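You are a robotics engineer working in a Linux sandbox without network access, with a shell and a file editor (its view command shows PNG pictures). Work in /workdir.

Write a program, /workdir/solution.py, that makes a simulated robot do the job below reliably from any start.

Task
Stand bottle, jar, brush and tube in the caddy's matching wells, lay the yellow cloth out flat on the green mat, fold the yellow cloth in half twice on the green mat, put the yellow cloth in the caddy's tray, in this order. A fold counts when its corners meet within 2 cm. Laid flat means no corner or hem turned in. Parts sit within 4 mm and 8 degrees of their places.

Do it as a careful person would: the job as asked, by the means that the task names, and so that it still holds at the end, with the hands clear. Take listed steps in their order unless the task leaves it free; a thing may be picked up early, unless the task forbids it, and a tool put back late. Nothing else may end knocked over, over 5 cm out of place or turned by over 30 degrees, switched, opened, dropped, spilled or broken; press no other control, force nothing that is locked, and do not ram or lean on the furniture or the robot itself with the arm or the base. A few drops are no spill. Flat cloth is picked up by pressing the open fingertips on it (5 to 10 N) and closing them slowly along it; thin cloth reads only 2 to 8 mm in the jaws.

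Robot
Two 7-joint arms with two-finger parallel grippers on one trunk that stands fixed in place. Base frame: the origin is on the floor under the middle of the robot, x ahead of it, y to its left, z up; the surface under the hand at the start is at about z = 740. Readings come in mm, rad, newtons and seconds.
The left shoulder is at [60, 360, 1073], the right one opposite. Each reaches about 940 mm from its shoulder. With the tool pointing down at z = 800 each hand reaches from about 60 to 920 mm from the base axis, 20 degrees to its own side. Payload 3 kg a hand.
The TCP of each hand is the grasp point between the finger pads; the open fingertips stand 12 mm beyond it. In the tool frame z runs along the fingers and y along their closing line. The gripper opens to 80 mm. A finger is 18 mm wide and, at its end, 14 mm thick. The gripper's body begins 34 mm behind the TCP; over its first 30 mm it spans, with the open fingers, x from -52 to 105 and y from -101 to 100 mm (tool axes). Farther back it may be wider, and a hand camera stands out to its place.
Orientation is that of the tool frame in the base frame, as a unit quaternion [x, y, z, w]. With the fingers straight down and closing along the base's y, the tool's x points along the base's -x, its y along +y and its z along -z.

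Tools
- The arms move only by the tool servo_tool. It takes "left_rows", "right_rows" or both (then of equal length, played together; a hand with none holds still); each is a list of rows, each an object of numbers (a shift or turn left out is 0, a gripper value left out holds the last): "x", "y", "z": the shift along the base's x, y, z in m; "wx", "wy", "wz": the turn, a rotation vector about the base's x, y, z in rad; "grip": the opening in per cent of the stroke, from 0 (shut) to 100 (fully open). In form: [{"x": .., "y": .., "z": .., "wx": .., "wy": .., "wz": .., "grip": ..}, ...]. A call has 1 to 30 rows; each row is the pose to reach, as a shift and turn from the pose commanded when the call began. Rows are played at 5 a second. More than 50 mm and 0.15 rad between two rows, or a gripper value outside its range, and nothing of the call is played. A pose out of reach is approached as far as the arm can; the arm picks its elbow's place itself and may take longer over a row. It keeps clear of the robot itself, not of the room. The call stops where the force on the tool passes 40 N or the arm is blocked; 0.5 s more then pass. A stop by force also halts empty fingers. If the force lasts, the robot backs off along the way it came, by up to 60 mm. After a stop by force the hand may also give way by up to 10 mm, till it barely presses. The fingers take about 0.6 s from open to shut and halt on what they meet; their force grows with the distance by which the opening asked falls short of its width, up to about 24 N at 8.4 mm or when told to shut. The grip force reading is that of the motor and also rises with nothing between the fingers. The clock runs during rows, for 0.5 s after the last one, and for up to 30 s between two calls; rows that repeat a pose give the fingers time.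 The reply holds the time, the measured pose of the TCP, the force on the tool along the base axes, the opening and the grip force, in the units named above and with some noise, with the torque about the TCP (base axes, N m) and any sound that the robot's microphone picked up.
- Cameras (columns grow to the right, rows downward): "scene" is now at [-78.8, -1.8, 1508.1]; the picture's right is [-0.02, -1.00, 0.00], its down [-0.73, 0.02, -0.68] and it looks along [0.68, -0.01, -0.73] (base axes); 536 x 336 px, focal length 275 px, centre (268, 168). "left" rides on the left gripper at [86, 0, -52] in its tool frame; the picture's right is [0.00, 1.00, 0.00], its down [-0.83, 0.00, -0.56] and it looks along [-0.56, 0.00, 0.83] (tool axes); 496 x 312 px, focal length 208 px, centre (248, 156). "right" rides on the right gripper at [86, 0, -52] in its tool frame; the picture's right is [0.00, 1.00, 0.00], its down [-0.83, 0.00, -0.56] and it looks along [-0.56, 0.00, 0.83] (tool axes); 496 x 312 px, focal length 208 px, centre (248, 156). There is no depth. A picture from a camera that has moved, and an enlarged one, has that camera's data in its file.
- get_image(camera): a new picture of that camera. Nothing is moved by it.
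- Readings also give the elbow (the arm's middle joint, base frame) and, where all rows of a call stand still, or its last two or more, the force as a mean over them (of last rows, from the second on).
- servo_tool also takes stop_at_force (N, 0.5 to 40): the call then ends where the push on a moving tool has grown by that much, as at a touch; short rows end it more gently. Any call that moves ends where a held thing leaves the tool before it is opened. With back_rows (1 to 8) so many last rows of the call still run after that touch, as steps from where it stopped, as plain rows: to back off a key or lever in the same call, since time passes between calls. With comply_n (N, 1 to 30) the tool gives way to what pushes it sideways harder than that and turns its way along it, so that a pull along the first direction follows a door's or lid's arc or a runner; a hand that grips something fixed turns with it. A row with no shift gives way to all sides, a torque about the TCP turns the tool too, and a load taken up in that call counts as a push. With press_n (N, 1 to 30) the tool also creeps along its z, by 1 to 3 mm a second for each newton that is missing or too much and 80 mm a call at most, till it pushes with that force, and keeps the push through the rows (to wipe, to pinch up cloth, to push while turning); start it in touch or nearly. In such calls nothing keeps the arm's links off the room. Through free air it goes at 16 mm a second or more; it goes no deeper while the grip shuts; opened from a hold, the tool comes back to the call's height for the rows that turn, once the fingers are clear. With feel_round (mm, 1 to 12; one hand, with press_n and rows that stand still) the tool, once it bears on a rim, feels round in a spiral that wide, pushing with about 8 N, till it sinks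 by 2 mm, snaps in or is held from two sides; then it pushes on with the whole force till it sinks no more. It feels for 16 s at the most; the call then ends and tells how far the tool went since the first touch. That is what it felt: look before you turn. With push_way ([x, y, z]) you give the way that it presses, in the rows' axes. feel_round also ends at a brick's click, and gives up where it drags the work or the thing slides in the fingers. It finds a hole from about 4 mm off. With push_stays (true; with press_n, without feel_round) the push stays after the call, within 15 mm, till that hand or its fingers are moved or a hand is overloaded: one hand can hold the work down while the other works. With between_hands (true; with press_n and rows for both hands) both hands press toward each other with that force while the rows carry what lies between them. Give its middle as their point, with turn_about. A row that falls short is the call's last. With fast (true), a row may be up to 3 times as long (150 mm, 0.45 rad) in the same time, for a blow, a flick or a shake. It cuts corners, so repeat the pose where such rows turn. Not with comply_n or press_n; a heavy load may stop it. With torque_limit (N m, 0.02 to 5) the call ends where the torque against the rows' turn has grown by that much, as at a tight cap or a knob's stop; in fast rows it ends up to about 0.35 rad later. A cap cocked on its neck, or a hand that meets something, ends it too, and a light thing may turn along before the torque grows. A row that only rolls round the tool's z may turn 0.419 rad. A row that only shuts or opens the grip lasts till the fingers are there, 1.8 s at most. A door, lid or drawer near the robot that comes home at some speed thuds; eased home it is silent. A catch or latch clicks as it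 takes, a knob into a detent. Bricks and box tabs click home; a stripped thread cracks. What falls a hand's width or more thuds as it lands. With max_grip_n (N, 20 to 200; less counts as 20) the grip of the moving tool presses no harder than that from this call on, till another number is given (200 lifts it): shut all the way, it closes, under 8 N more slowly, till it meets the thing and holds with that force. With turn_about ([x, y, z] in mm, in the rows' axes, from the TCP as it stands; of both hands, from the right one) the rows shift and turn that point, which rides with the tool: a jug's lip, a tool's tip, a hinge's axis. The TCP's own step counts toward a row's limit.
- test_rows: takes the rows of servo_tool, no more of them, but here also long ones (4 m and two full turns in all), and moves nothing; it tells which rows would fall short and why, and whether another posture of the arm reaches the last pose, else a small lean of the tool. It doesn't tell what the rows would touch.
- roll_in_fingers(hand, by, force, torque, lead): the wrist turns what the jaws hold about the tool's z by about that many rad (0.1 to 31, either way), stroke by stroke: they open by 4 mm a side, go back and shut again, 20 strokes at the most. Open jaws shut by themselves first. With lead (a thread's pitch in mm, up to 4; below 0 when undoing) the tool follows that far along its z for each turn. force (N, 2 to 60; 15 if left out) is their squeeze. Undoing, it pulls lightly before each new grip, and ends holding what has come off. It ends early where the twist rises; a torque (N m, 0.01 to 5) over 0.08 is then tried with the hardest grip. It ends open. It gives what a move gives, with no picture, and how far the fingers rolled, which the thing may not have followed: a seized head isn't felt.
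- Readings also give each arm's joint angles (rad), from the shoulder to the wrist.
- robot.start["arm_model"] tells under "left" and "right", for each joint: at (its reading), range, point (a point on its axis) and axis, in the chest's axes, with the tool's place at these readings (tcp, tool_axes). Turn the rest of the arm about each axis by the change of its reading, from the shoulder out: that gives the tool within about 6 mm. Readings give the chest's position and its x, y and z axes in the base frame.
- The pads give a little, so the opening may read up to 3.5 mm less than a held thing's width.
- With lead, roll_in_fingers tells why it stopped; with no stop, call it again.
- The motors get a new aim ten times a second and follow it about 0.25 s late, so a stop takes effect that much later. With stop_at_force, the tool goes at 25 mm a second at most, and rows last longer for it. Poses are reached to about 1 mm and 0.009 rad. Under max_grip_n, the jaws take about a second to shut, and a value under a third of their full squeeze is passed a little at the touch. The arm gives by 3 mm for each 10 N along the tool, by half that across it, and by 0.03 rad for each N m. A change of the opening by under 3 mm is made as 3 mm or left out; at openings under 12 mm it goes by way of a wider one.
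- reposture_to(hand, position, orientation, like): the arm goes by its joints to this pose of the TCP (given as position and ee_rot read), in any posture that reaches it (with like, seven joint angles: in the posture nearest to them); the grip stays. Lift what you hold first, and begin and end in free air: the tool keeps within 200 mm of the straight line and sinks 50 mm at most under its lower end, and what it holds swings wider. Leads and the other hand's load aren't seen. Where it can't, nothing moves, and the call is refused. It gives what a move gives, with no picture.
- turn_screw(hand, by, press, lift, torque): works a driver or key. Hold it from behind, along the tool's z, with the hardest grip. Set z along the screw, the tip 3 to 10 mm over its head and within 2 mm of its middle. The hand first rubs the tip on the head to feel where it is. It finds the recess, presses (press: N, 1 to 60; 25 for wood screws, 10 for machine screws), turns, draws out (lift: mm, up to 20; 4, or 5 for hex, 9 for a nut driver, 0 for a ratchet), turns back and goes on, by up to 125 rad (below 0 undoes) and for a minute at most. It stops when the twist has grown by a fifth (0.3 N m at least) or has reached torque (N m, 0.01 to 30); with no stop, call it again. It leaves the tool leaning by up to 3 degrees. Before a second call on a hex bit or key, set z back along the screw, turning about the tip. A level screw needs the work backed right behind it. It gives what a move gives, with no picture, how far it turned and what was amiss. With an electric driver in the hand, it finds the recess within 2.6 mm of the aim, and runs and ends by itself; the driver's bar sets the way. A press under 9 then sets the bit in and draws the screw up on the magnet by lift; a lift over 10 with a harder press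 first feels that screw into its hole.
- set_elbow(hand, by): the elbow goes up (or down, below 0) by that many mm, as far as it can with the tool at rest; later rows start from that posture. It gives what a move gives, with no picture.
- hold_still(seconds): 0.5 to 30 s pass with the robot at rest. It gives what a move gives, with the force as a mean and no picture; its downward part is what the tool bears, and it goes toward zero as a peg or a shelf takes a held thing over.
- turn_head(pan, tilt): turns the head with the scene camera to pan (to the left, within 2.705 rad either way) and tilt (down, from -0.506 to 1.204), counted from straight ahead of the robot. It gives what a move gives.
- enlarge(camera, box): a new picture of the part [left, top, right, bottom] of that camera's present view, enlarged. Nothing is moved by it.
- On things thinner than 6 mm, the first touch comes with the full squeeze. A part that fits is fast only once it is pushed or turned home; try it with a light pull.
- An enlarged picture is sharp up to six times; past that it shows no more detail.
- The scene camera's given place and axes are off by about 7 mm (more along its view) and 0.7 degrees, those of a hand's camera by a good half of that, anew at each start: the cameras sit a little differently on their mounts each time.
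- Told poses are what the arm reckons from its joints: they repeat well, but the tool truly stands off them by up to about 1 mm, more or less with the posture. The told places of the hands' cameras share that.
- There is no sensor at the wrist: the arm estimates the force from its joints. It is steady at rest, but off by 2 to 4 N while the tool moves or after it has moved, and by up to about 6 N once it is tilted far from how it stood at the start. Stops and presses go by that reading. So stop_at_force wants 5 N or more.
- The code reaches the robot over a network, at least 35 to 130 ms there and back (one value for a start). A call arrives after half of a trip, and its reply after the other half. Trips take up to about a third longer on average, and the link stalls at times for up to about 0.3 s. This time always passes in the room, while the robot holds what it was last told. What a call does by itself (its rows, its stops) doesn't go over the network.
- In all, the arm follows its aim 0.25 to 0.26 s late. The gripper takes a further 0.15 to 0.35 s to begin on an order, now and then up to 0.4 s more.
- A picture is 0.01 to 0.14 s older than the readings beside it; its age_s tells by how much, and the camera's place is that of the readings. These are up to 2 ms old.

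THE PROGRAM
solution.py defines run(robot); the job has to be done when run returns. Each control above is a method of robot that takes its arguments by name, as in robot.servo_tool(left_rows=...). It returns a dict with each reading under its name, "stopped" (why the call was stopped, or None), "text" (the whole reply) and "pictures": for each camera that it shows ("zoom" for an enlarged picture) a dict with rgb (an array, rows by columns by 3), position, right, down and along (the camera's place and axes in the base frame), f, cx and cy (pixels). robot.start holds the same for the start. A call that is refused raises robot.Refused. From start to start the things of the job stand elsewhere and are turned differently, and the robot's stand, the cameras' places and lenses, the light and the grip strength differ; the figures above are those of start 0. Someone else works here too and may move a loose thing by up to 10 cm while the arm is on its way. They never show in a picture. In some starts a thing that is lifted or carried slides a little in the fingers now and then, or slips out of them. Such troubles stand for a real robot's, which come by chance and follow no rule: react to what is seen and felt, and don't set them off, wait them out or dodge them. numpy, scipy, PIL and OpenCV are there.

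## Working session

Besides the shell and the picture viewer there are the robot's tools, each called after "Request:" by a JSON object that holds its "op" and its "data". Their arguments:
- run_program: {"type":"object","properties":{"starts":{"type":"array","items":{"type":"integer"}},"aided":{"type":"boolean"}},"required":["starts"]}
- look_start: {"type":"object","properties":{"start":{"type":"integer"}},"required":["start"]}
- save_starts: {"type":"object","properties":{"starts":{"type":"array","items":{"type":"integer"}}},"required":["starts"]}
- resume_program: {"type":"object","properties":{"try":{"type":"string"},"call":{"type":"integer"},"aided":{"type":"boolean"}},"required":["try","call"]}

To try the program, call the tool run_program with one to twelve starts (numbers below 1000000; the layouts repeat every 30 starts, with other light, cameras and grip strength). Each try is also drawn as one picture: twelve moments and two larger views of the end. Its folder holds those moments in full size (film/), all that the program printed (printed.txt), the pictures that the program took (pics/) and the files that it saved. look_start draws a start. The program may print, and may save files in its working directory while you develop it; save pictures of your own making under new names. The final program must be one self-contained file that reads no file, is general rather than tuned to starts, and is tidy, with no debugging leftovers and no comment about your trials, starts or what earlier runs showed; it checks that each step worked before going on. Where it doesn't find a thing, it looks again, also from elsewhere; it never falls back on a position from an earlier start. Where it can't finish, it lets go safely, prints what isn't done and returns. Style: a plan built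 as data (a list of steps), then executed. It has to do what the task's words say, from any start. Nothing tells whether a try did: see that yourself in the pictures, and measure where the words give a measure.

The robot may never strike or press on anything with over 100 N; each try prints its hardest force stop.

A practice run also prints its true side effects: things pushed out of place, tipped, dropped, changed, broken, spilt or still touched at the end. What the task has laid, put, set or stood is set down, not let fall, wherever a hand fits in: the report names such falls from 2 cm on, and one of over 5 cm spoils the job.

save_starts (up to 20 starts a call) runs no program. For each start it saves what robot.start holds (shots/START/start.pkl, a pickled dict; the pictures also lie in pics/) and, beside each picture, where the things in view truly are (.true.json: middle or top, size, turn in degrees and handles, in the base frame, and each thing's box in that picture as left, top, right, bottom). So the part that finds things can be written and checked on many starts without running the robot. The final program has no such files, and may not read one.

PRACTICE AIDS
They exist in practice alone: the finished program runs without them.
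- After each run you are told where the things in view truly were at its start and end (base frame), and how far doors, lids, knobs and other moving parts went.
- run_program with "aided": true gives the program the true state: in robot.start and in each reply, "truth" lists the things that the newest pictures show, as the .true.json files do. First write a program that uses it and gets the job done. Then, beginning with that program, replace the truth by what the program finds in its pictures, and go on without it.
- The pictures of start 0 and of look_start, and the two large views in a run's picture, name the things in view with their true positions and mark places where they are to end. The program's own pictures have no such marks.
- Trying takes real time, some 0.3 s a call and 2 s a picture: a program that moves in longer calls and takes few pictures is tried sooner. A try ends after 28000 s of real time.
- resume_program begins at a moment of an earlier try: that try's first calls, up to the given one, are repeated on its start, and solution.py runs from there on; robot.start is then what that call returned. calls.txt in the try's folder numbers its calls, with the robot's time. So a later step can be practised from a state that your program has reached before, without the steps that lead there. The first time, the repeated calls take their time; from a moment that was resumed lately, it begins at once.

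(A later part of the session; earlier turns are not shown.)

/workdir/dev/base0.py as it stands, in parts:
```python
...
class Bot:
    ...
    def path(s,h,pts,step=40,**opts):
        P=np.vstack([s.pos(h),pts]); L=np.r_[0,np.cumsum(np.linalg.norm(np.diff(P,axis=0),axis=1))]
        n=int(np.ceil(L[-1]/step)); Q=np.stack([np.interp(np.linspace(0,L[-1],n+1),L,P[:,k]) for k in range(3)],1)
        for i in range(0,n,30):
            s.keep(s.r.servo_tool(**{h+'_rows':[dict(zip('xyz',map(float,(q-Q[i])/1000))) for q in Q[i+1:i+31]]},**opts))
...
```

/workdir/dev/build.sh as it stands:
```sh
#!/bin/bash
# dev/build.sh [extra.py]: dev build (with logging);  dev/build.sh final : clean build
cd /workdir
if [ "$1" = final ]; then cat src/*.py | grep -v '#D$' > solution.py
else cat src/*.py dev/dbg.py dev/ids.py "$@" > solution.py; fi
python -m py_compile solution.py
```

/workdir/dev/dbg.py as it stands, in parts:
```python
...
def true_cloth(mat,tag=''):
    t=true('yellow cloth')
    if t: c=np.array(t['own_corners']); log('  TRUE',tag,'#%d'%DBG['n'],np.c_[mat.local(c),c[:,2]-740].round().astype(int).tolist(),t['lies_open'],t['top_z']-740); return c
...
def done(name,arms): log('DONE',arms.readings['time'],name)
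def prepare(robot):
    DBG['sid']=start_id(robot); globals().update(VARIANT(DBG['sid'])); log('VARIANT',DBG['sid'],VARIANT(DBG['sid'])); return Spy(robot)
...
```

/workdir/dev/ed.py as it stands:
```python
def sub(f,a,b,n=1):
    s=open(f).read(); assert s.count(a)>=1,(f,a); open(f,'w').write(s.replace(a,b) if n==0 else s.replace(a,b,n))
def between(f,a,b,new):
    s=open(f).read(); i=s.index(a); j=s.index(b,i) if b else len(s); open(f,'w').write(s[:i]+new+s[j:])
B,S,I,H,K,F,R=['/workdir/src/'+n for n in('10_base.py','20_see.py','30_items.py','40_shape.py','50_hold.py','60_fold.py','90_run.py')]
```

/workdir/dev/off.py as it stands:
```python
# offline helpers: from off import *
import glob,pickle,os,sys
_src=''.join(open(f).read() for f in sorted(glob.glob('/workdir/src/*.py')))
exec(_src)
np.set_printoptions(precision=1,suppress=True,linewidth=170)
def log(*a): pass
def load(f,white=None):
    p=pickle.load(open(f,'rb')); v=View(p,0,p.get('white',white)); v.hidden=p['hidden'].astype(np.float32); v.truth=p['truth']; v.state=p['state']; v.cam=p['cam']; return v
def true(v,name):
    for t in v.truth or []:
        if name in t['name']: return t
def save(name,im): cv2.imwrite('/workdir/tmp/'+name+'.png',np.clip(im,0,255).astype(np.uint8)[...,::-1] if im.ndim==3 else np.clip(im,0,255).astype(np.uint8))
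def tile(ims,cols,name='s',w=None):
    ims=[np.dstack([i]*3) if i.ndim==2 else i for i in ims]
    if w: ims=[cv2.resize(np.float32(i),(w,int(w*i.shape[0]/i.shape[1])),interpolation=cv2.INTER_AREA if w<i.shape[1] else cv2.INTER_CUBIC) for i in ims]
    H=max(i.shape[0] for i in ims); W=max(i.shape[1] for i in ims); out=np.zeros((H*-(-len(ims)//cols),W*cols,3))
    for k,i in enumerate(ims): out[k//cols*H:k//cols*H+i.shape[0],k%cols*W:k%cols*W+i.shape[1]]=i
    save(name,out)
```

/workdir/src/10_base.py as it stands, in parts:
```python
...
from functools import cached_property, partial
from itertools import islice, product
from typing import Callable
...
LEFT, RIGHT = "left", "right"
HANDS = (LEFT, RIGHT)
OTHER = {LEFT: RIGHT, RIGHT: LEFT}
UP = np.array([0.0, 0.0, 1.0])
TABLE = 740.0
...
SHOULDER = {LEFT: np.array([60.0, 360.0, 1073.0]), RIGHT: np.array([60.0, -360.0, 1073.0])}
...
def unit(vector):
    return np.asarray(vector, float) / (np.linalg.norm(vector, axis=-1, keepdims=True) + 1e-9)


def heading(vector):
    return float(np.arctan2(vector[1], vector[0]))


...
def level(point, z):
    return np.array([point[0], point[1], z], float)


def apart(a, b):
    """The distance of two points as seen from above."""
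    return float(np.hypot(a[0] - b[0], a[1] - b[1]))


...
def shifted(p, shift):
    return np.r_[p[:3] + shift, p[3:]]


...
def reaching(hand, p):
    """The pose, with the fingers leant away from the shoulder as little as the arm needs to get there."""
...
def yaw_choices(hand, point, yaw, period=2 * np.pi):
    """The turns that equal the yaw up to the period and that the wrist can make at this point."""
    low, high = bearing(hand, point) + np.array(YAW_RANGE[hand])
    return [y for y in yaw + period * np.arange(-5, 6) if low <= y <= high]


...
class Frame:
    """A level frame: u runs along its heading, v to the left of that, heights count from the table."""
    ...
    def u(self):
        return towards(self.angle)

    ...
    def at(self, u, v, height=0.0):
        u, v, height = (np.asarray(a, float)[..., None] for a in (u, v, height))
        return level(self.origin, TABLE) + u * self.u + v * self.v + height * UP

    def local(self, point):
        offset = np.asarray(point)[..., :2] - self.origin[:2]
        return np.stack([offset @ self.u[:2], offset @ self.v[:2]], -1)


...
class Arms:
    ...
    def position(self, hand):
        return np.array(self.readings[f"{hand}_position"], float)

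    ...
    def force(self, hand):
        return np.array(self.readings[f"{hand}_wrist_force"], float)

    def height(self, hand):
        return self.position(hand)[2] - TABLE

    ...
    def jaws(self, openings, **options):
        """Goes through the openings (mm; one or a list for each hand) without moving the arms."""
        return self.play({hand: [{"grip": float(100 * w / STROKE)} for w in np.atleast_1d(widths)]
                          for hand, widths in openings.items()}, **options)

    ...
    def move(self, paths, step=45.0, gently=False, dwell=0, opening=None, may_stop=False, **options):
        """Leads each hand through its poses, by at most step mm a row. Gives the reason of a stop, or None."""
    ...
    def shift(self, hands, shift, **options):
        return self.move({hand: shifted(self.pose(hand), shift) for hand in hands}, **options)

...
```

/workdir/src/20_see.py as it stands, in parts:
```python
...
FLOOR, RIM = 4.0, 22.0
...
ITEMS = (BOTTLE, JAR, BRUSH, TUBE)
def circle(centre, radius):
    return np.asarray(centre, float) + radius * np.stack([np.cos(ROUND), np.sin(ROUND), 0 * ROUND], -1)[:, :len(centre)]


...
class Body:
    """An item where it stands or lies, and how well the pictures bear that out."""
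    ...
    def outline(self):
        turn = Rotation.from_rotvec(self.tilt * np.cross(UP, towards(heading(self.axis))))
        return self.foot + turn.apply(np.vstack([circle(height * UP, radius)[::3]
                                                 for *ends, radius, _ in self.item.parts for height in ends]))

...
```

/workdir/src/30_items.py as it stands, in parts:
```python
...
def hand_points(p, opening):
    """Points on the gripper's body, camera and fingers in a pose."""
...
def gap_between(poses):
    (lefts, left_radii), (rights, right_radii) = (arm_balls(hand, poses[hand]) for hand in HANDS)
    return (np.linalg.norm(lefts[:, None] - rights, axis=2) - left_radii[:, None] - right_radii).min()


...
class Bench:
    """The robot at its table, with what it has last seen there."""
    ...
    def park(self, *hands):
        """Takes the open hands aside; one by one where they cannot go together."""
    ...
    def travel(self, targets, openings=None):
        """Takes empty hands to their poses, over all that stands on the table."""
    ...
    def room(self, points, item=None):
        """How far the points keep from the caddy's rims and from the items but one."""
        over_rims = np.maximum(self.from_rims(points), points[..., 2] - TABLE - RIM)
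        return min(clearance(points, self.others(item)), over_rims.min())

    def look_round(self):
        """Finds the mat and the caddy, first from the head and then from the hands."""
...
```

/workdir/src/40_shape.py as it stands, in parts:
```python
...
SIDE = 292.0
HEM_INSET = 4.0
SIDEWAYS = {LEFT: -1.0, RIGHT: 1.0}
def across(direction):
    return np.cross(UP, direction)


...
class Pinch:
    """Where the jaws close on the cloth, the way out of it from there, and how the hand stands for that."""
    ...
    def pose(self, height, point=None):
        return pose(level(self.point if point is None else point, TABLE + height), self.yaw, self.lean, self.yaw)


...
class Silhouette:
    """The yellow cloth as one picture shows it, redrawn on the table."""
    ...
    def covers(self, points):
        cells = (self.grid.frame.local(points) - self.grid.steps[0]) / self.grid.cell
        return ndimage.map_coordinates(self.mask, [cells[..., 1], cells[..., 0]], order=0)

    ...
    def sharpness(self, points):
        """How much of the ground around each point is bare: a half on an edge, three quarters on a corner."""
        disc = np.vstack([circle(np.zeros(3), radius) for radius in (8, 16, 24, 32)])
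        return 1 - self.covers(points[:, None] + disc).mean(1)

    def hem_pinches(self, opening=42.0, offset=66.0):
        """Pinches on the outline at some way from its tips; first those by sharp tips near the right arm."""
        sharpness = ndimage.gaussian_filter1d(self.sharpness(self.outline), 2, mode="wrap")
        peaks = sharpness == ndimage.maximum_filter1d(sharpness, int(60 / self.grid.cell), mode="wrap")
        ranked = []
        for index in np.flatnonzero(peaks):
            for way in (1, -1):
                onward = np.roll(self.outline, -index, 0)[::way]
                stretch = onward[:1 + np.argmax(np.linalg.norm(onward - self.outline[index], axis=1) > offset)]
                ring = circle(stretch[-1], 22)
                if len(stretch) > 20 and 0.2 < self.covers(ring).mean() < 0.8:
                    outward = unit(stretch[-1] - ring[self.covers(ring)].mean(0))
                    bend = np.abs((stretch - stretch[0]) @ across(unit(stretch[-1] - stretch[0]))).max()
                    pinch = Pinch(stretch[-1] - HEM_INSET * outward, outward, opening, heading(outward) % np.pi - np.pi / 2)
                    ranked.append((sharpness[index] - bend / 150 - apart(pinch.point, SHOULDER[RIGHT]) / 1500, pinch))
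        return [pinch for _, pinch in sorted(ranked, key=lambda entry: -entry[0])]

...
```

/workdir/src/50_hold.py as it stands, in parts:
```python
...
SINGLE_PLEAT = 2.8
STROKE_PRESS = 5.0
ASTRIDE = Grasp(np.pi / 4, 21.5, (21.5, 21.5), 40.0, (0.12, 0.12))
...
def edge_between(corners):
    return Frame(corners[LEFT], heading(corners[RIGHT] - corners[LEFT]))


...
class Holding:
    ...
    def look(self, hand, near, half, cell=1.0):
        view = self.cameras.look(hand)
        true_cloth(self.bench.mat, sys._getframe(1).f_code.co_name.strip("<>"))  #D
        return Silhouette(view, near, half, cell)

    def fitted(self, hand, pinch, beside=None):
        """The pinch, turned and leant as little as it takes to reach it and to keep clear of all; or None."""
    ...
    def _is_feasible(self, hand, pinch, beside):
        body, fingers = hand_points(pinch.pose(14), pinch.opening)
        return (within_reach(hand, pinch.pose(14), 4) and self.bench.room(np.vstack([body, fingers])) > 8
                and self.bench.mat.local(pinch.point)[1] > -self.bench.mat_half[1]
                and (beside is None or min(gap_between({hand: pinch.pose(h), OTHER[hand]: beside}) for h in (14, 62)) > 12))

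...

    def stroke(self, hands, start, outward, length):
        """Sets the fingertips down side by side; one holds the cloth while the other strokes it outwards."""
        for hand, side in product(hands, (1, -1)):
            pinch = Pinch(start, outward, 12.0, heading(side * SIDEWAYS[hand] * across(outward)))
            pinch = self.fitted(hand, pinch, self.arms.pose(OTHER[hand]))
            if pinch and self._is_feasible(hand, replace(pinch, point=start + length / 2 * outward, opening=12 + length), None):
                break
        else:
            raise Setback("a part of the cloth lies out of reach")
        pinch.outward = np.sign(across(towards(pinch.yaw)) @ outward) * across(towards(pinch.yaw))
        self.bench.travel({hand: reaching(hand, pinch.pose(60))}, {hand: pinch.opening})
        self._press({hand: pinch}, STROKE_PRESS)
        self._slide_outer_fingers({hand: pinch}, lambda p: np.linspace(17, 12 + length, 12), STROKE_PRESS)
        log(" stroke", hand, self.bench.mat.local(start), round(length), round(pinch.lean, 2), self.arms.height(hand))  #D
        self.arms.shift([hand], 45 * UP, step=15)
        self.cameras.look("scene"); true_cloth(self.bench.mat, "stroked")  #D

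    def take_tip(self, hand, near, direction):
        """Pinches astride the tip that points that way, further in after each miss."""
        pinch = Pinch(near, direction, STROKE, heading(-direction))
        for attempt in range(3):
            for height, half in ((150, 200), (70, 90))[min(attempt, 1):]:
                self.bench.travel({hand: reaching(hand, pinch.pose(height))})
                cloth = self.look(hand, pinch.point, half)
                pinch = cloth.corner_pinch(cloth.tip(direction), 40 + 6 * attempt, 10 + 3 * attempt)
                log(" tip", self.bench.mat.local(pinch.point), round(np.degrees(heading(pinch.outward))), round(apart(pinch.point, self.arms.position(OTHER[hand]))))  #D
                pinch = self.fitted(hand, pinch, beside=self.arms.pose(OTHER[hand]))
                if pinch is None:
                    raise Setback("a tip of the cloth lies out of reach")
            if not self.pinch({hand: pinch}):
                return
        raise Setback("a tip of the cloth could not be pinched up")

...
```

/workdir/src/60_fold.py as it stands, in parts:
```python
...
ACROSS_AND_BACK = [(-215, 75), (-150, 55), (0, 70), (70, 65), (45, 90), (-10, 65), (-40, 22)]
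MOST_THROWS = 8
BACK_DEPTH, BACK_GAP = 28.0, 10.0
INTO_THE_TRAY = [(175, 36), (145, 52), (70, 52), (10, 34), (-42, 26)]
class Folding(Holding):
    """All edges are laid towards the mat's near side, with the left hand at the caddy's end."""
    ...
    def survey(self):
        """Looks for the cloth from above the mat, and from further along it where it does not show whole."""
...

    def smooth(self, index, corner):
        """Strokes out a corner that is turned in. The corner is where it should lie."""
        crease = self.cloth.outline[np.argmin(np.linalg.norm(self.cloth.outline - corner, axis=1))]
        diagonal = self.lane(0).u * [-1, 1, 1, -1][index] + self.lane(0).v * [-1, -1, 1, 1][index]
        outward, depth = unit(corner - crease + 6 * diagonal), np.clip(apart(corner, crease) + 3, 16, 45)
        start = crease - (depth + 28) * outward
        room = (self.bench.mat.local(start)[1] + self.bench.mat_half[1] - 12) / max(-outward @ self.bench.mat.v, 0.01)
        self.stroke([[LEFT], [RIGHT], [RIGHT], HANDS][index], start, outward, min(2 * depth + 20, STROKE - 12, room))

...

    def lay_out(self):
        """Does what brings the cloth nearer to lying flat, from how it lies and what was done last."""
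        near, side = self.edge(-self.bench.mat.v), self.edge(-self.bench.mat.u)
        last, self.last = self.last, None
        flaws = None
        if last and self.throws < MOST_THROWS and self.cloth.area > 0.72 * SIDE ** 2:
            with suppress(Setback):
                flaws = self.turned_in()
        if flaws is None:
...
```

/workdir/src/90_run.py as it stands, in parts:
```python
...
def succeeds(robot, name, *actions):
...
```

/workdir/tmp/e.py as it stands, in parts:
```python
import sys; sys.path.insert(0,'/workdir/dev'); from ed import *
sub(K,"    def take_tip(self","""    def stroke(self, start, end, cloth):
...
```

View /workdir/tmp/s.png

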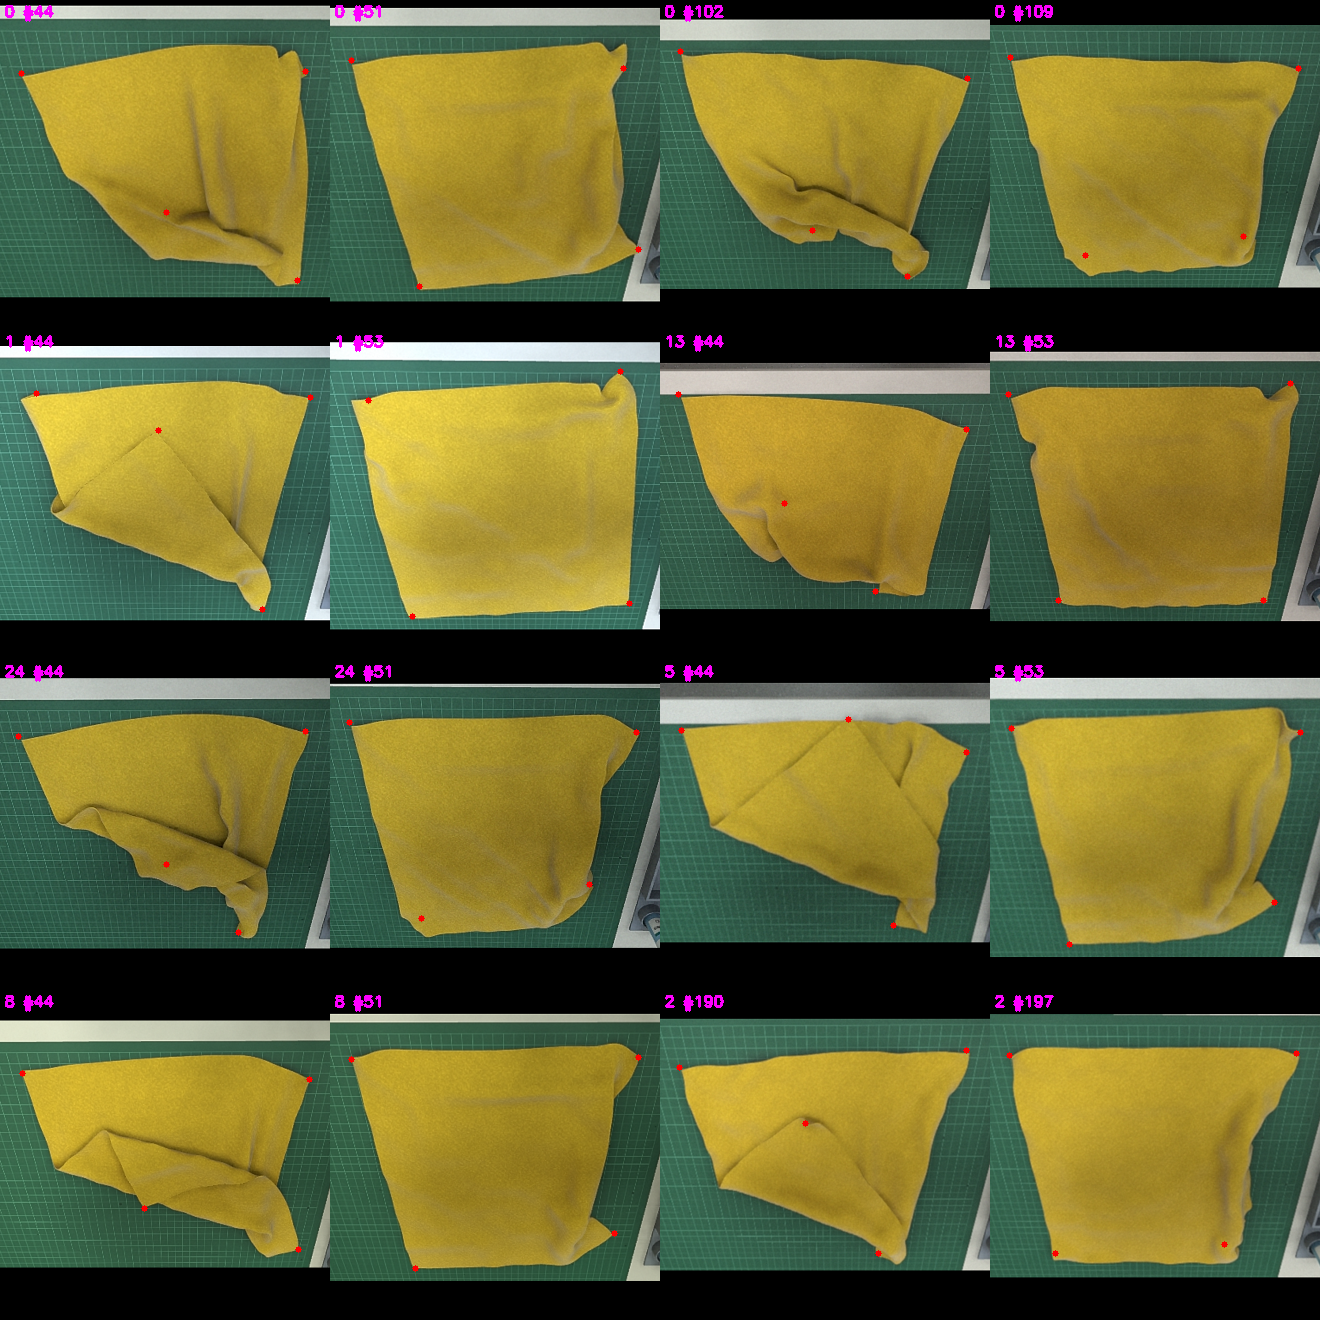

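```bash
cd /workdir
cat > tmp/e1.py <<'E'
import sys; sys.path.insert(0,'/workdir/dev')
from ed import *
between(K,'    def stroke(self, hands','    def take_tip','''    def stroke(self, hand, line, start, end, anchors):
        """One hand holds the cloth down at one of the anchors, while the other strokes along a frame's u."""
        outward = SIDEWAYS[hand] * line.u
        first = self.fitted(hand, Pinch(line.at(start, 0), line.v, STROKE_OPENING, heading(-outward)))
        if first is None:
            return
        way = [replace(first, point=line.at(u, 0)) for u in np.linspace(start, end, 12)]
        way = list(takewhile(lambda pinch: self._is_feasible(hand, pinch, None), way))
        anchor = next(filter(None, (self._anchor(OTHER[hand], point, heading(outward), first) for point in anchors)), None)
        log(" stroke", hand, self.bench.mat.local(first.point), self.bench.mat.local(way[-1].point), len(way), round(first.lean, 2), anchor and self.bench.mat.local(anchor[0]), anchor and anchor[0][3:5])  #D
        if len(way) < 7 or anchor is None:
            return
        poses, openings = {hand: first.pose(22), OTHER[hand]: anchor[0]}, {hand: STROKE_OPENING, OTHER[hand]: 0}
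        self.bench.travel({h: shifted(p, 25 * UP) for h, p in poses.items()}, openings)
        self.arms.move(poses, step=8, stop_at_force=15, may_stop=True)
        self.arms.jaws({h: [opening] * 6 for h, opening in openings.items()}, press_n=STROKE_PRESS)
        self.arms.shift([hand], way[-1].point - first.point + STROKE_LIFT * UP, step=8, stop_at_force=22, may_stop=True)
        log("  stroked", *[(self.bench.mat.local(self.arms.position(h)).round().tolist(), round(self.arms.height(h), 1), self.arms.force(h).tolist()) for h in poses])  #D
        self.arms.shift(HANDS, 35 * UP, step=18)
        self.cameras.look("scene"); true_cloth(self.bench.mat, "stroked")  #D

    def _anchor(self, hand, point, yaw, other):
        with suppress(Setback):
            for turn in (0.0, 0.4, -0.4):
                for choice in yaw_choices(hand, point, yaw + turn):
                    p = reaching(hand, pose(level(point, TABLE + 22), choice))
                    if np.hypot(*p[3:5]) < 0.55 and gap_between({hand: p, OTHER[hand]: other.pose(22)}) > 14:
                        return [p]
        return None

''')
sub(K,'STROKE_PRESS = 5.0','STROKE_PRESS, STROKE_LIFT, STROKE_OPENING = 7.0, 0.7, 44.0')
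sub(B,'import islice, product','import islice, takewhile')
between(F,'    def smooth(self, index','    def lay_out','''    def smooth_across(self, outward, shares):
        """Strokes the cloth out along lines that run like the edge which faces that way, wherever it is too narrow."""
        edge, cloth = edge_between(self.edge(outward)), self.cloth
        extent, steps = edge.local(cloth.outline)[:, 1].max(), np.arange(-80.0, SIDE + 80)
        for share in shares:
            line = Frame(edge.at(0, 38 + share * (extent - 76)), edge.angle)
            tracks = [steps[cloth.covers(line.at(steps, v))] for v in (-26, 0, 26)]
            left, right = np.array([track[[0, -1]] for track in tracks if len(track) > 100]).T
            lack = SIDE - (right - left).min()
            log(" line", share, left, right, lack)  #D
            if lack > LEAST_LACK:
                for hand, here, there in ((LEFT, left, right), (RIGHT, right, left)):
                    sign = SIDEWAYS[hand]
                    start = sign * ((sign * here).min() - 60)
                    end = sign * min((sign * here).max() + lack + 4, (sign * here).min() + 60)
                    anchors = [line.at(there[1] + sign * inset, v) for v in (0, -40, -80) for inset in (35, 65, 95, 125)]
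                    self.stroke(hand, line, start, end, [point for point in anchors if cloth.covers(circle(point, 15)).all()])

    def smooth(self):
        self.bench.park(RIGHT)
        self.smooth_across(-self.bench.mat.v, (0, 0.5, 1))
        self.smooth_across(-self.bench.mat.u, (0,))

''')
sub(F,'MOST_THROWS = 8','MOST_THROWS = 8\nLEAST_LACK = 8.0')
between(H,'''            for way in (1, -1):
                onward''','        return [pinch for _, pinch','''            onward = np.roll(self.outline, -index, 0)
            stretch = onward[:1 + np.argmax(np.linalg.norm(onward - self.outline[index], axis=1) > offset)]
            ring = circle(stretch[-1], 22)
            if len(stretch) > 20 and 0.2 < self.covers(ring).mean() < 0.8:
                outward = unit(stretch[-1] - ring[self.covers(ring)].mean(0))
                bend = np.abs((stretch - stretch[0]) @ across(unit(stretch[-1] - stretch[0]))).max()
                pinch = Pinch(stretch[-1] - HEM_INSET * outward, outward, opening, heading(outward) % np.pi - np.pi / 2)
                ranked.append((sharpness[index] - bend / 150 - apart(pinch.point, SHOULDER[RIGHT]) / 1500, pinch))
''')
sub(H,'"""Pinches on the outline at some way from its tips; first those by sharp tips near the right arm."""','"""Pinches on the outline, some way clockwise from its tips; first those by sharp tips near the right arm."""')
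E
python tmp/e1.py; cat > tmp/t.py <<'E'
import sys; sys.path.insert(0,'/workdir/dev')
from off import *
for f in ['040_start0/views/075.pkl']+sorted(x[14:] for x in glob.glob('/workdir/runs/040_start0/views/0[01]*.pkl'))[4:12]:
    v=load('/workdir/runs/'+f)
    if v.cam!='right': continue
    try: c=Silhouette(v,np.array([760.,-120,740]),400)
    except Setback: continue
    o=c.outline; print(f,'signed area',np.sum(o[:-1,0]*o[1:,1]-o[1:,0]*o[:-1,1])/2)
    m=Frame(np.array([827.,-191,740]),-np.pi/4)
    print([m.local(p.point).round().tolist() for p in c.hem_pinches()])
E
python tmp/t.py; cat > dev/callof.py <<'E'
import sys,pickle,glob
for a in sys.argv[2:]:
    s,n=a.split(':'); d=glob.glob(f'/workdir/runs/{sys.argv[1]}_start{s}')[0]; t=pickle.load(open(d+'/views/%03d.pkl'%int(n),'rb'))['state']['time']
    print(d.split('/')[-1],n,t,[l.strip() for l in open(d+'/calls.txt') if t-.1<=float(l.split()[1])<t+2][:3])
E
python dev/callof.py 040 3:33 17:31 13:31 9:53 0:31
```

```text
040_start0/views/075.pkl signed area -84016.5
[[-261.0, -79.0], [26.0, 77.0], [-41.0, -147.0], [-183.0, -143.0], [-184.0, 141.0], [18.0, -143.0], [-256.0, 25.0], [24.0, -28.0], [-251.0, 87.0], [-248.0, 134.0], [-72.0, 136.0], [7.0, 135.0]]
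040_start0/views/009.pkl signed area -18154.5
[[-51.0, -62.0], [-54.0, 10.0], [-91.0, -2.0], [70.0, 56.0], [80.0, -6.0], [62.0, -37.0], [10.0, -66.0]]
040_start0/views/010.pkl signed area -18770.0
[[-52.0, -61.0], [-52.0, 8.0], [-89.0, -5.0], [85.0, -5.0], [71.0, 55.0], [10.0, -67.0]]
040_start0/views/011.pkl signed area -18908.5
[[-49.0, -60.0], [-52.0, 8.0], [-91.0, -5.0], [73.0, -36.0], [87.0, -2.0], [67.0, 52.0], [4.0, 43.0]]
040_start3 33 187.8 ['114 187.8 s reposture_to', '115 187.9 s get_image', '116 188.4 s get_image']
040_start17 31 172.2 ['106 172.2 s reposture_to', '107 172.2 s get_image', '108 172.8 s get_image']
040_start13 31 179.4 ['103 179.4 s reposture_to', '104 179.6 s get_image', '105 180.3 s get_image']
040_start9 53 315.2 ['192 315.2 s servo_tool', '193 315.3 s get_image', '194 315.9 s get_image']
040_start0 31 167.9 ['103 167.9 s reposture_to', '104 168.0 s get_image', '105 168.5 s get_image']
```

```bash
cd /workdir && cat dev/ids.py | cut -c1-200 | tail -4; cat dev/mock_script.py | head -30; cat > dev/x_iron.py <<'E'
def start_id(robot): return 0
def run(robot):
    robot=prepare(robot); bench=Bench(robot); DBG['bench']=bench; f=Folding(bench); A=bench.arms
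    bench.look_round(); bench.bodies={i:Body(i,bench.caddy.at(*i.well,FLOOR),UP) for i in ITEMS}; f.survey()
    for k in range(2):
        log('ACT smooth',A.readings['time'])
        succeeds(robot,'lay',f.smooth)
        if succeeds(robot,'lay',f.check_flat): done('lay the cloth out flat',A); break
E
dev/build.sh dev/x_iron.py
```

```text
START_IDS={0: [585.0, 352.9, 978.2], 1: [481.4, 411.8, 1045.0], 2: [598.9, 338.4, 1065.6], 3: [446.6, 369.8, 985.5], 4: [490.5, 294.4, 1006.5], 5: [586.3, 349.4, 1040.2], 6: [480.7, 376.1, 1026.0], 7:
def start_id(robot):
    return min(START_IDS,key=lambda k:np.linalg.norm(np.array(START_IDS[k])-robot.start['left_position']))
DBG['bench']=b
r.reposture_to=lambda **k: dict(r.S)
b.survey_caddy=lambda:None
b.park(*HANDS); rect(-271,21,-148,114); f.survey(); f.last='throw'; f.lay_out(); T('iron'); f.survey(); f.lay_out(); T('flip')
r.poly=m.at([-250,-10,20,20,-272,-272],[-150,-150,-120,30,30,-125]); f.smooth_near_corners(); T('nearc')
rect(-290,0,-148,142); f.survey(); f.take_edge(f.edge(-m.v)); f.swing_round(f.lane(-145)); f.let_go(); T('letgo2')
print(''.join(l for l in open('log.txt') if 'stroke' in l or 'ACT' in l))
```

Request:
{"op": "resume_program", "data": {"try": "040_start17", "call": 108, "aided": true}}

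```text
start 17: the program ran to its end; ended at 277 s after 59 calls; force stops 0; side effects: none; picture: runs/041_start17/film.png
truly, at the start (base frame, mm): alcohol bottle middle [407.0, 223.0, 788.0], turned -45.0 degrees; flux jar middle [410.0, 78.0, 765.0], turned -45.0 degrees; dusting brush middle [336.0, 145.0, 783.0], turned -45.0 degrees; swab tube middle [477.0, 152.0, 778.0], turned -45.0 degrees; yellow cloth middle [749.0, -133.0, 758.0], its own corners [[822.0, -68.0, 741.0], [795.0, -154.0, 741.0], [717.0, -187.0, 744.0], [659.0, -60.0, 741.0]], 21% lying open; green mat top [757.0, -120.0, 740.0], turned -45.0 degrees; caddy's tray top [410.0, 148.0, 744.0], turned -45.0 degrees; cleaning caddy middle [435.0, 173.0, 751.0], turned -45.0 degrees
truly, at the end (base frame, mm): alcohol bottle middle [407.0, 223.0, 788.0], turned -45.0 degrees; flux jar middle [410.0, 78.0, 765.0], turned -45.0 degrees; dusting brush middle [336.0, 145.0, 783.0], turned -45.0 degrees; swab tube middle [467.0, 171.0, 755.0], turned 28.0 degrees; yellow cloth middle [667.0, -85.0, 742.0], its own corners [[649.0, 123.0, 747.0], [473.0, -101.0, 750.0], [683.0, -288.0, 744.0], [867.0, -73.0, 741.0]], 95% lying open; green mat top [757.0, -120.0, 740.0], turned -45.0 degrees; caddy's tray top [410.0, 148.0, 744.0], turned -45.0 degrees; cleaning caddy middle [435.0, 173.0, 751.0], turned -45.0 degrees
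```

```bash
cd /workdir && d=$(ls -dt runs/*/ | head -1); echo $d; cat $d/log.txt | cut -c1-220
```

```text
runs/041_start17/
VARIANT 0 {}
error right [4.7, -2.1, -5.5] [38.7, 40.0]
mat [752.1, -121.9, 740.0] -45.4 [309.5, 183.4]
error left [0.7, 3.0, 1.4] [44.1, 42.2]
caddy -11.3 -4.35 5.5 0.83
 unwound right 190.7 [-0.1, -0.0, 0.5, 2.1, 0.0, 1.1, -0.4]
  TRUE survey #7 [[-293, 115, 8], [-266, -136, 2], [7, -153, 2], [0, 122, 1]] 0.88 29.0
 shape [[-227.0, -169.0], [-8.0, -162.0], [1.0, 122.0], [-302.0, 117.0]] sides [219.0, 284.0, 302.0, 296.0] stray 31 gaps [0.0, 1.0, 8.0, 6.0] trueoff [51.0, 17.0, 1.0, 9.0] meet [252.0, 273.0, 275.0, 293.0, 370.0, 402.0
ACT smooth 190.7
 line 0 [5.0, 15.0, 11.0] [269.0, 265.0, 253.0] 50.0
 stroke left [-189.4, -106.4] [-298.3, -99.4] 11 0.0 None None
 stroke right [-71.6, -113.9] [48.1, -121.6] 12 0.0 None None
 line 0.5 [3.0, -10.0, -22.0] [256.0, 256.0, 254.0] 39.0
 stroke left [-195.1, -7.1] [-293.1, -0.9] 10 0.0 [-39.9, -57.1] [0.0, 0.0]
  stroked ([-291.0, -1.0], np.float64(14.0), [2.9, -2.6, 6.4]) ([-41.0, -55.0], np.float64(13.3), [-0.9, 2.5, 6.1])
  TRUE stroked #8 [[-317, 110, 8], [-280, -146, 4], [-3, -156, 4], [-28, 118, 1]] 0.9 16.0
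 stroke right [-64.3, -15.5] [40.4, -22.2] 12 0.0 [-233.0, -4.7] [0.0, 0.0]
  stroked ([38.0, -20.0], np.float64(13.3), [-4.2, 4.9, 7.3]) ([-231.0, -4.0], np.float64(13.9), [2.8, -2.9, 5.9])
  TRUE stroked #9 [[-239, 106, 8], [-205, -152, 9], [72, -161, 4], [51, 115, 1]] 0.91 16.0
 line 1 [-37.0, -43.0, 33.0] [252.0, 249.0, 248.0] 77.0
 stroke left [-158.8, 89.4] [-213.3, 92.9] 6 0.0 [-43.2, 1.9] [0.0, 0.0]
 stroke right [-64.0, 83.4] [-42.3, 82.0] 3 0.0 [-259.6, 95.9] [0.0, 0.0]
 line 0 [8.0, 5.0, 4.0] [272.0, 292.0, 293.0] 28.0
 stroke left [-249.4, 52.1] [-249.4, 52.1] 1 -0.12 [-228.8, -135.8] [0.0, 0.0]
 stroke right [-233.7, -91.1] [-223.7, -183.0] 10 0.0 [-252.5, 79.9] [0.0, 0.0]
  stroked ([-224.0, -180.0], np.float64(13.5), [2.5, 3.5, 5.1]) ([-251.0, 79.0], np.float64(13.7), [-2.3, -1.7, 7.9])
  TRUE stroked #10 [[-240, 101, 8], [-205, -182, 9], [76, -161, 4], [51, 115, 1]] 0.95 14.0
 unwound left 239.4 [-0.3, -0.5, 0.2, 2.6, 0.1, 1.0, -0.2]
  TRUE survey #12 [[-240, 101, 8], [-205, -182, 9], [76, -161, 4], [51, 115, 1]] 0.95 14.0
 shape [[-198.0, -189.0], [78.0, -168.0], [47.0, 112.0], [-248.0, 101.0]] sides [277.0, 282.0, 296.0, 294.0] stray 9 gaps [3.0, 6.0, 3.0, 6.0] trueoff [10.0, 7.0, 5.0, 9.0] meet [277.0, 281.0, 285.0, 292.0, 392.0, 411.0]
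 sharp [71.4, 70.8, 70.3, 78.6]
SETBACK 242.5 lay : the cloth lies in pleats ['check_flat']
ACT smooth 242.5
 line 0 [3.0, 3.0, 3.0] [283.0, 286.0, 281.0] 14.0
 stroke left [-147.9, -140.7] [-225.7, -145.6] 12 0.0 None None
 stroke right [9.8, -130.9] [92.7, -125.8] 12 0.0 None None
 line 0.5 [-4.0, -7.0, -11.0] [282.0, 279.0, 276.0] 6.0
 line 1 [-14.0, -15.0, -16.0] [278.0, 275.0, 274.0] 2.0
 line 0 [8.0, 6.0, 6.0] [292.0, 289.0, 297.0] 9.0
 stroke left [-195.3, 38.9] [-203.8, 113.4] 12 0.0 [-174.3, -145.9] [0.0, 0.0]
  stroked ([-202.0, 111.0], np.float64(13.9), [-0.8, -3.1, 4.3]) ([-174.0, -145.0], np.float64(13.5), [0.2, 3.9, 5.3])
  TRUE stroked #13 [[-241, 111, 5], [-214, -168, 14], [67, -151, 4], [49, 127, 1]] 0.93 14.0
 stroke right [-177.1, -121.1] [-170.5, -179.6] 9 0.0 [-198.4, 65.7] [0.0, 0.0]
  stroked ([-171.0, -178.0], np.float64(13.6), [2.7, 3.3, 4.0]) ([-197.0, 64.0], np.float64(13.8), [-2.0, -1.7, 8.5])
  TRUE stroked #14 [[-247, 99, 7], [-211, -184, 10], [70, -166, 4], [46, 116, 1]] 0.95 11.0
  TRUE survey #16 [[-247, 99, 7], [-211, -184, 10], [70, -166, 4], [46, 116, 1]] 0.95 11.0
 shape [[-211.0, -190.0], [71.0, -173.0], [42.0, 111.0], [-244.0, 101.0]] sides [283.0, 286.0, 286.0, 293.0] stray 10 gaps [5.0, 7.0, 2.0, 1.0] trueoff [6.0, 8.0, 7.0, 3.0] meet [281.0, 283.0, 285.0, 293.0, 395.0, 412.0]
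 sharp [70.3, 70.3, 69.8, 74.0]
DONE 276.0 lay the cloth out flat
```

```bash
cd /workdir && cat > tmp/e2.py <<'E'
import sys; sys.path.insert(0,'/workdir/dev')
from ed import *
between(K,'    def stroke(self, hand,','    def take_tip','''    def stroke(self, hand, line, start, end, anchors):
        """One hand holds the cloth down at one of the anchors, while the other strokes along a frame's u."""
        outward = SIDEWAYS[hand] * line.u
        first = self.fitted(hand, Pinch(line.at(start, 0), line.v, STROKE_OPENING, heading(-outward)))
        if first is None:
            return
        way = [replace(first, point=line.at(u, 0)) for u in np.linspace(start, end, 12)]
        way = list(takewhile(lambda pinch: self._is_feasible(hand, pinch, None), way))
        anchor = self._anchor(OTHER[hand], anchors, heading(outward), first.pose(22))
        log(" stroke", hand, self.bench.mat.local(first.point), self.bench.mat.local(way[-1].point), len(way), round(first.lean, 2), anchor is not None and self.bench.mat.local(anchor), anchor is not None and anchor[3:5] * 10)  #D
        if len(way) < 7 or anchor is None:
            return
        poses, openings = {hand: first.pose(22), OTHER[hand]: anchor}, {hand: STROKE_OPENING, OTHER[hand]: 0}
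        self.bench.travel({h: shifted(p, 25 * UP) for h, p in poses.items()}, openings)
        self.arms.move(poses, step=8, stop_at_force=15, may_stop=True)
        self.arms.jaws({h: [opening] * 6 for h, opening in openings.items()}, press_n=STROKE_PRESS)
        self.arms.shift([OTHER[hand]], -ANCHOR_SINK * UP, may_stop=True)
        self.arms.shift([hand], way[-1].point - first.point + STROKE_LIFT * UP, step=8, stop_at_force=22, may_stop=True)
        log("  stroked", *[(self.bench.mat.local(self.arms.position(h)).round().tolist(), round(float(self.arms.height(h)), 1), self.arms.force(h).tolist()) for h in poses])  #D
        self.arms.shift(HANDS, 40 * UP, step=20)
        self.cameras.look("scene"); true_cloth(self.bench.mat, "stroked")  #D

    def _anchor(self, hand, points, yaw, beside):
        """The pose of a hand whose shut fingers hold down one of the points, clear of the other hand; or None."""
        for point, lean, turn in product(points, (0.0, 0.2, 0.36), (0.0, 0.4, -0.4)):
            for choice in yaw_choices(hand, point, yaw + turn):
                with suppress(Setback):
                    p = reaching(hand, pose(level(point, TABLE + 22), choice, lean, yaw))
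                    if (np.hypot(*p[3:5]) < 0.55 and gap_between({hand: p, OTHER[hand]: beside}) > 12
                            and self.bench.room(np.vstack(hand_points(shifted(p, -8 * UP), 0))) > 8):
                        return p
        return None

''')
sub(K,'STROKE_PRESS, STROKE_LIFT, STROKE_OPENING = 7.0, 0.7, 44.0','STROKE_PRESS, STROKE_LIFT, STROKE_OPENING, ANCHOR_SINK = 6.0, 0.5, 44.0, 4.0')
sub(B,'import islice, takewhile','import islice, product, takewhile')
E
python tmp/e2.py; dev/build.sh dev/x_iron.py
```

```text
(no output)
```

Request:
{"op": "resume_program", "data": {"try": "040_start17", "call": 108, "aided": true}}

```text
start 17: the program ran to its end; ended at 301 s after 77 calls; force stops 0; side effects: none; picture: runs/042_start17/film.png
truly, at the start (base frame, mm): alcohol bottle middle [407.0, 223.0, 788.0], turned -45.0 degrees; flux jar middle [410.0, 78.0, 765.0], turned -45.0 degrees; dusting brush middle [336.0, 145.0, 783.0], turned -45.0 degrees; swab tube middle [477.0, 152.0, 778.0], turned -45.0 degrees; yellow cloth middle [749.0, -133.0, 758.0], its own corners [[822.0, -68.0, 741.0], [795.0, -154.0, 741.0], [717.0, -187.0, 744.0], [659.0, -60.0, 741.0]], 21% lying open; green mat top [757.0, -120.0, 740.0], turned -45.0 degrees; caddy's tray top [410.0, 148.0, 744.0], turned -45.0 degrees; cleaning caddy middle [435.0, 173.0, 751.0], turned -45.0 degrees
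truly, at the end (base frame, mm): alcohol bottle middle [407.0, 223.0, 788.0], turned -45.0 degrees; flux jar middle [410.0, 78.0, 765.0], turned -45.0 degrees; dusting brush middle [336.0, 145.0, 783.0], turned -45.0 degrees; swab tube middle [467.0, 171.0, 755.0], turned 28.0 degrees; yellow cloth middle [628.0, -41.0, 742.0], its own corners [[591.0, 163.0, 747.0], [436.0, -79.0, 753.0], [662.0, -244.0, 743.0], [826.0, -9.0, 741.0]], 95% lying open; green mat top [757.0, -120.0, 740.0], turned -45.0 degrees; caddy's tray top [410.0, 148.0, 744.0], turned -45.0 degrees; cleaning caddy middle [435.0, 173.0, 751.0], turned -45.0 degrees
```

Request:
{"op": "resume_program", "data": {"try": "040_start3", "call": 116, "aided": true}}

```text
start 3: the program ran to its end; ended at 257 s after 42 calls; force stops 0; side effects: none; picture: runs/043_start3/film.png
truly, at the start (base frame, mm): alcohol bottle middle [442.0, 187.0, 788.0], turned -45.0 degrees; flux jar middle [445.0, 42.0, 765.0], turned -45.0 degrees; dusting brush middle [371.0, 110.0, 783.0], turned -45.0 degrees; swab tube middle [513.0, 117.0, 778.0], turned -45.0 degrees; yellow cloth middle [784.0, -168.0, 758.0], its own corners [[857.0, -103.0, 741.0], [831.0, -190.0, 741.0], [752.0, -223.0, 744.0], [694.0, -95.0, 741.0]], 21% lying open; green mat top [792.0, -156.0, 740.0], turned -45.0 degrees; caddy's tray top [445.0, 113.0, 744.0], turned -45.0 degrees; cleaning caddy middle [470.0, 138.0, 751.0], turned -45.0 degrees
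truly, at the end (base frame, mm): alcohol bottle middle [442.0, 187.0, 788.0], turned -45.0 degrees; flux jar middle [445.0, 42.0, 765.0], turned -45.0 degrees; dusting brush middle [371.0, 110.0, 783.0], turned -45.0 degrees; swab tube middle [513.0, 117.0, 778.0], turned -45.0 degrees; yellow cloth middle [671.0, -64.0, 742.0], its own corners [[656.0, 139.0, 741.0], [473.0, -76.0, 749.0], [683.0, -270.0, 742.0], [873.0, -51.0, 741.0]], 97% lying open; green mat top [792.0, -156.0, 740.0], turned -45.0 degrees; caddy's tray top [445.0, 113.0, 744.0], turned -45.0 degrees; cleaning caddy middle [470.0, 138.0, 751.0], turned -45.0 degrees
```

```bash
cd /workdir && for d in $(ls -dt runs/*/ | head -2); do echo $d; cat $d/log.txt | cut -c1-190 | egrep -v "unwound|error|^mat|^caddy|VARI"; done
```

```text
runs/043_start3/
  TRUE survey #7 [[-306, 107, 1], [-267, -123, 14], [4, -156, 3], [-20, 134, 1]] 0.92 14.0
 shape [[-275.0, -156.0], [7.0, -162.0], [-16.0, 132.0], [-309.0, 114.0]] sides [282.0, 295.0, 294.0, 273.0] stray 19 gaps [21.0, 6.0, 5.0, 13.0] trueoff [34.0, 7.0, 5.0, 8.0] meet [234.0, 2
ACT smooth 204.1
 line 0 [-5.0, -1.0, -24.0] [272.0, 271.0, 263.0] 20.0
 stroke left [-206.2, -101.0] [-293.3, -93.0] 10 0.0 [-29.9, -117.1] [0.0, 0.0]
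  stroked ([-293.0, -93.0], 14.7, [0.6, -1.3, -0.8]) ([-29.0, -117.0], 13.4, [0.2, -1.4, 7.4])
  TRUE stroked #8 [[-306, 111, 1], [-285, -142, 12], [1, -157, 3], [-19, 133, 1]] 0.96 13.0
 stroke right [-62.8, -114.1] [29.9, -122.5] 12 0.0 [-231.1, -98.7] [0.0, -0.0]
  stroked ([30.0, -122.0], 16.1, [-0.9, -0.9, -0.6]) ([-229.0, -98.0], 13.2, [-0.9, 0.8, 15.3])
  TRUE stroked #9 [[-306, 111, 1], [-283, -145, 14], [4, -156, 2], [-19, 133, 1]] 0.96 14.0
 line 0.5 [-35.0, -41.0, -48.0] [257.0, 254.0, 247.0] 0.0
 line 1 [-59.0, -24.0, 107.0] [239.0, 235.0, 229.0] 170.0
 stroke left [-79.6, 97.4] [-199.1, 108.3] 12 0.33 False False
 stroke right [-77.6, 97.2] [-77.6, 97.2] 1 -0.24 False False
 line 0 [-1.0, -9.0, -5.0] [251.0, 266.0, 273.0] 40.0
 stroke left [-256.6, 49.5] [-256.6, 49.5] 1 0.0 [-231.8, -120.7] [0.0, 0.0]
 stroke right [-237.6, -81.1] [-223.5, -178.2] 10 0.0 [-257.0, 52.5] [-1.2, -1.6]
  stroked ([-223.0, -179.0], 17.3, [0.6, -0.3, -0.9]) ([-255.0, 51.0], 15.0, [0.4, 0.4, 15.3])
  TRUE stroked #10 [[-307, 112, 1], [-282, -169, 9], [4, -156, 2], [-19, 133, 1]] 0.97 10.0
  TRUE survey #12 [[-307, 112, 1], [-282, -169, 9], [4, -156, 2], [-19, 133, 1]] 0.97 10.0
 shape [[-285.0, -173.0], [8.0, -159.0], [-17.0, 130.0], [-308.0, 118.0]] sides [292.0, 290.0, 291.0, 292.0] stray 10 gaps [5.0, 5.0, 3.0, 13.0] trueoff [5.0, 5.0, 4.0, 6.0] meet [282.0, 286
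 sharp [70.3, 70.3, 69.3, 66.7]
DONE 256.5 lay the cloth out flat
runs/042_start17/
  TRUE survey #7 [[-292, 115, 8], [-265, -136, 2], [7, -153, 2], [1, 122, 1]] 0.88 29.0
 shape [[-228.0, -170.0], [-8.0, -163.0], [1.0, 121.0], [-301.0, 117.0]] sides [220.0, 284.0, 302.0, 296.0] stray 30 gaps [1.0, 2.0, 8.0, 7.0] trueoff [51.0, 18.0, 1.0, 9.0] meet [252.0, 273
ACT smooth 189.9
 line 0 [6.0, 15.0, 11.0] [269.0, 265.0, 254.0] 49.0
 stroke left [-189.9, -106.7] [-298.7, -99.2] 11 0.0 [-35.3, -117.2] [-1.3, 1.5]
  stroked ([-296.0, -100.0], 14.0, [2.4, -3.0, 5.7]) ([-37.0, -116.0], 14.6, [-1.4, 0.6, 14.7])
  TRUE stroked #8 [[-315, 104, 8], [-279, -155, 8], [4, -157, 2], [-25, 121, 1]] 0.92 17.0
 stroke right [-71.2, -114.8] [48.5, -122.9] 12 0.0 [-184.9, -107.0] [2.4, -2.7]
  stroked ([46.0, -122.0], 13.1, [-3.5, 4.0, 4.4]) ([-180.0, -108.0], 15.7, [1.6, -2.1, 6.6])
  TRUE stroked #9 [[-310, 99, 8], [-264, -177, 15], [13, -162, 1], [-20, 127, 1]] 0.94 15.0
 line 0.5 [3.0, -10.0, -22.0] [257.0, 257.0, 254.0] 38.0
 stroke left [-195.2, -7.4] [-293.1, -0.7] 10 0.0 [-36.5, -18.2] [-1.3, 1.5]
  stroked ([-290.0, -1.0], 13.9, [1.8, -2.4, 4.3]) ([-39.0, -16.0], 14.6, [-1.1, 0.5, 13.7])
  TRUE stroked #10 [[-319, 95, 8], [-269, -177, 16], [11, -160, 2], [-32, 122, 1]] 0.93 16.0
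 stroke right [-64.5, -16.3] [40.3, -23.4] 12 0.0 [-233.1, -4.8] [0.0, -0.0]
  stroked ([38.0, -22.0], 13.4, [-3.1, 2.4, 6.0]) ([-230.0, -5.0], 13.6, [0.0, -1.1, 10.1])
  TRUE stroked #11 [[-320, 90, 7], [-252, -179, 15], [26, -146, 1], [-33, 130, 1]] 0.93 15.0
 line 1 [-36.0, -43.0, 39.0] [252.0, 250.0, 248.0] 83.0
 stroke left [-152.5, 88.7] [-207.0, 92.4] 6 0.0 [-36.8, 80.8] [-0.4, 3.6]
 stroke right [-63.7, 82.6] [-31.1, 80.4] 4 0.0 [-259.3, 95.9] [0.0, -0.0]
 line 0 [8.0, 5.0, 4.0] [270.0, 291.0, 292.0] 30.0
 stroke left [-248.1, 51.1] [-248.1, 51.1] 1 -0.12 [-229.5, -136.0] [0.0, 0.0]
 stroke right [-234.0, -90.2] [-225.7, -174.2] 9 0.0 [-250.9, 78.9] [0.0, -0.0]
  stroked ([-226.0, -174.0], 15.4, [-0.9, 0.7, 0.4]) ([-249.0, 80.0], 14.1, [-1.6, -0.3, 13.5])
  TRUE stroked #12 [[-321, 90, 7], [-248, -189, 15], [26, -145, 1], [-33, 130, 1]] 0.94 15.0
  TRUE survey #14 [[-321, 90, 7], [-248, -189, 16], [26, -145, 1], [-33, 130, 1]] 0.94 16.0
 shape [[-254.0, -194.0], [23.0, -145.0], [-44.0, 128.0], [-330.0, 88.0]] sides [281.0, 281.0, 289.0, 292.0] stray 8 gaps [4.0, 0.0, 4.0, 7.0] trueoff [8.0, 4.0, 12.0, 10.0] meet [278.0, 282
SETBACK 264.0 lay : the cloth does not lie wholly on the mat ['check_flat', 'expect']
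ACT smooth 264.0
 line 0 [-1.0, -3.0, -8.0] [279.0, 279.0, 275.0] 12.0
 stroke left [-202.1, -141.8] [-284.3, -153.2] 12 0.0 [-18.9, -116.4] [-1.6, 1.2]
  stroked ([-282.0, -154.0], 13.8, [3.1, -2.2, 5.4]) ([-20.0, -116.0], 14.5, [-2.2, 0.6, 13.4])
  TRUE stroked #15 [[-322, 90, 7], [-265, -193, 13], [15, -153, 4], [-37, 126, 1]] 0.94 13.0
 stroke right [-47.6, -120.4] [31.7, -109.4] 12 0.0 [-228.8, -145.5] [1.6, -1.2]
  stroked ([30.0, -109.0], 13.3, [-3.6, 3.6, 6.4]) ([-226.0, -145.0], 15.8, [2.9, -1.8, 8.5])
  TRUE stroked #16 [[-315, 85, 7], [-252, -195, 13], [24, -150, 3], [-27, 131, 1]] 0.95 13.0
 line 0.5 [-16.0, -19.0, -23.0] [268.0, 267.0, 262.0] 8.0
 line 1 [-26.0, -28.0, -30.0] [263.0, 261.0, 260.0] 3.0
 line 0 [7.0, 5.0, 6.0] [291.0, 294.0, 295.0] 8.0
  TRUE survey #18 [[-315, 85, 7], [-252, -195, 13], [24, -150, 3], [-27, 131, 1]] 0.95 13.0
 shape [[-263.0, -192.0], [24.0, -150.0], [-30.0, 126.0], [-319.0, 84.0]] sides [290.0, 281.0, 292.0, 282.0] stray 6 gaps [5.0, 1.0, 3.0, 2.0] trueoff [12.0, 1.0, 6.0, 4.0] meet [280.0, 287.
 sharp [70.8, 73.4, 69.3, 78.6]
SETBACK 300.0 lay : the cloth lies in pleats ['check_flat']
```

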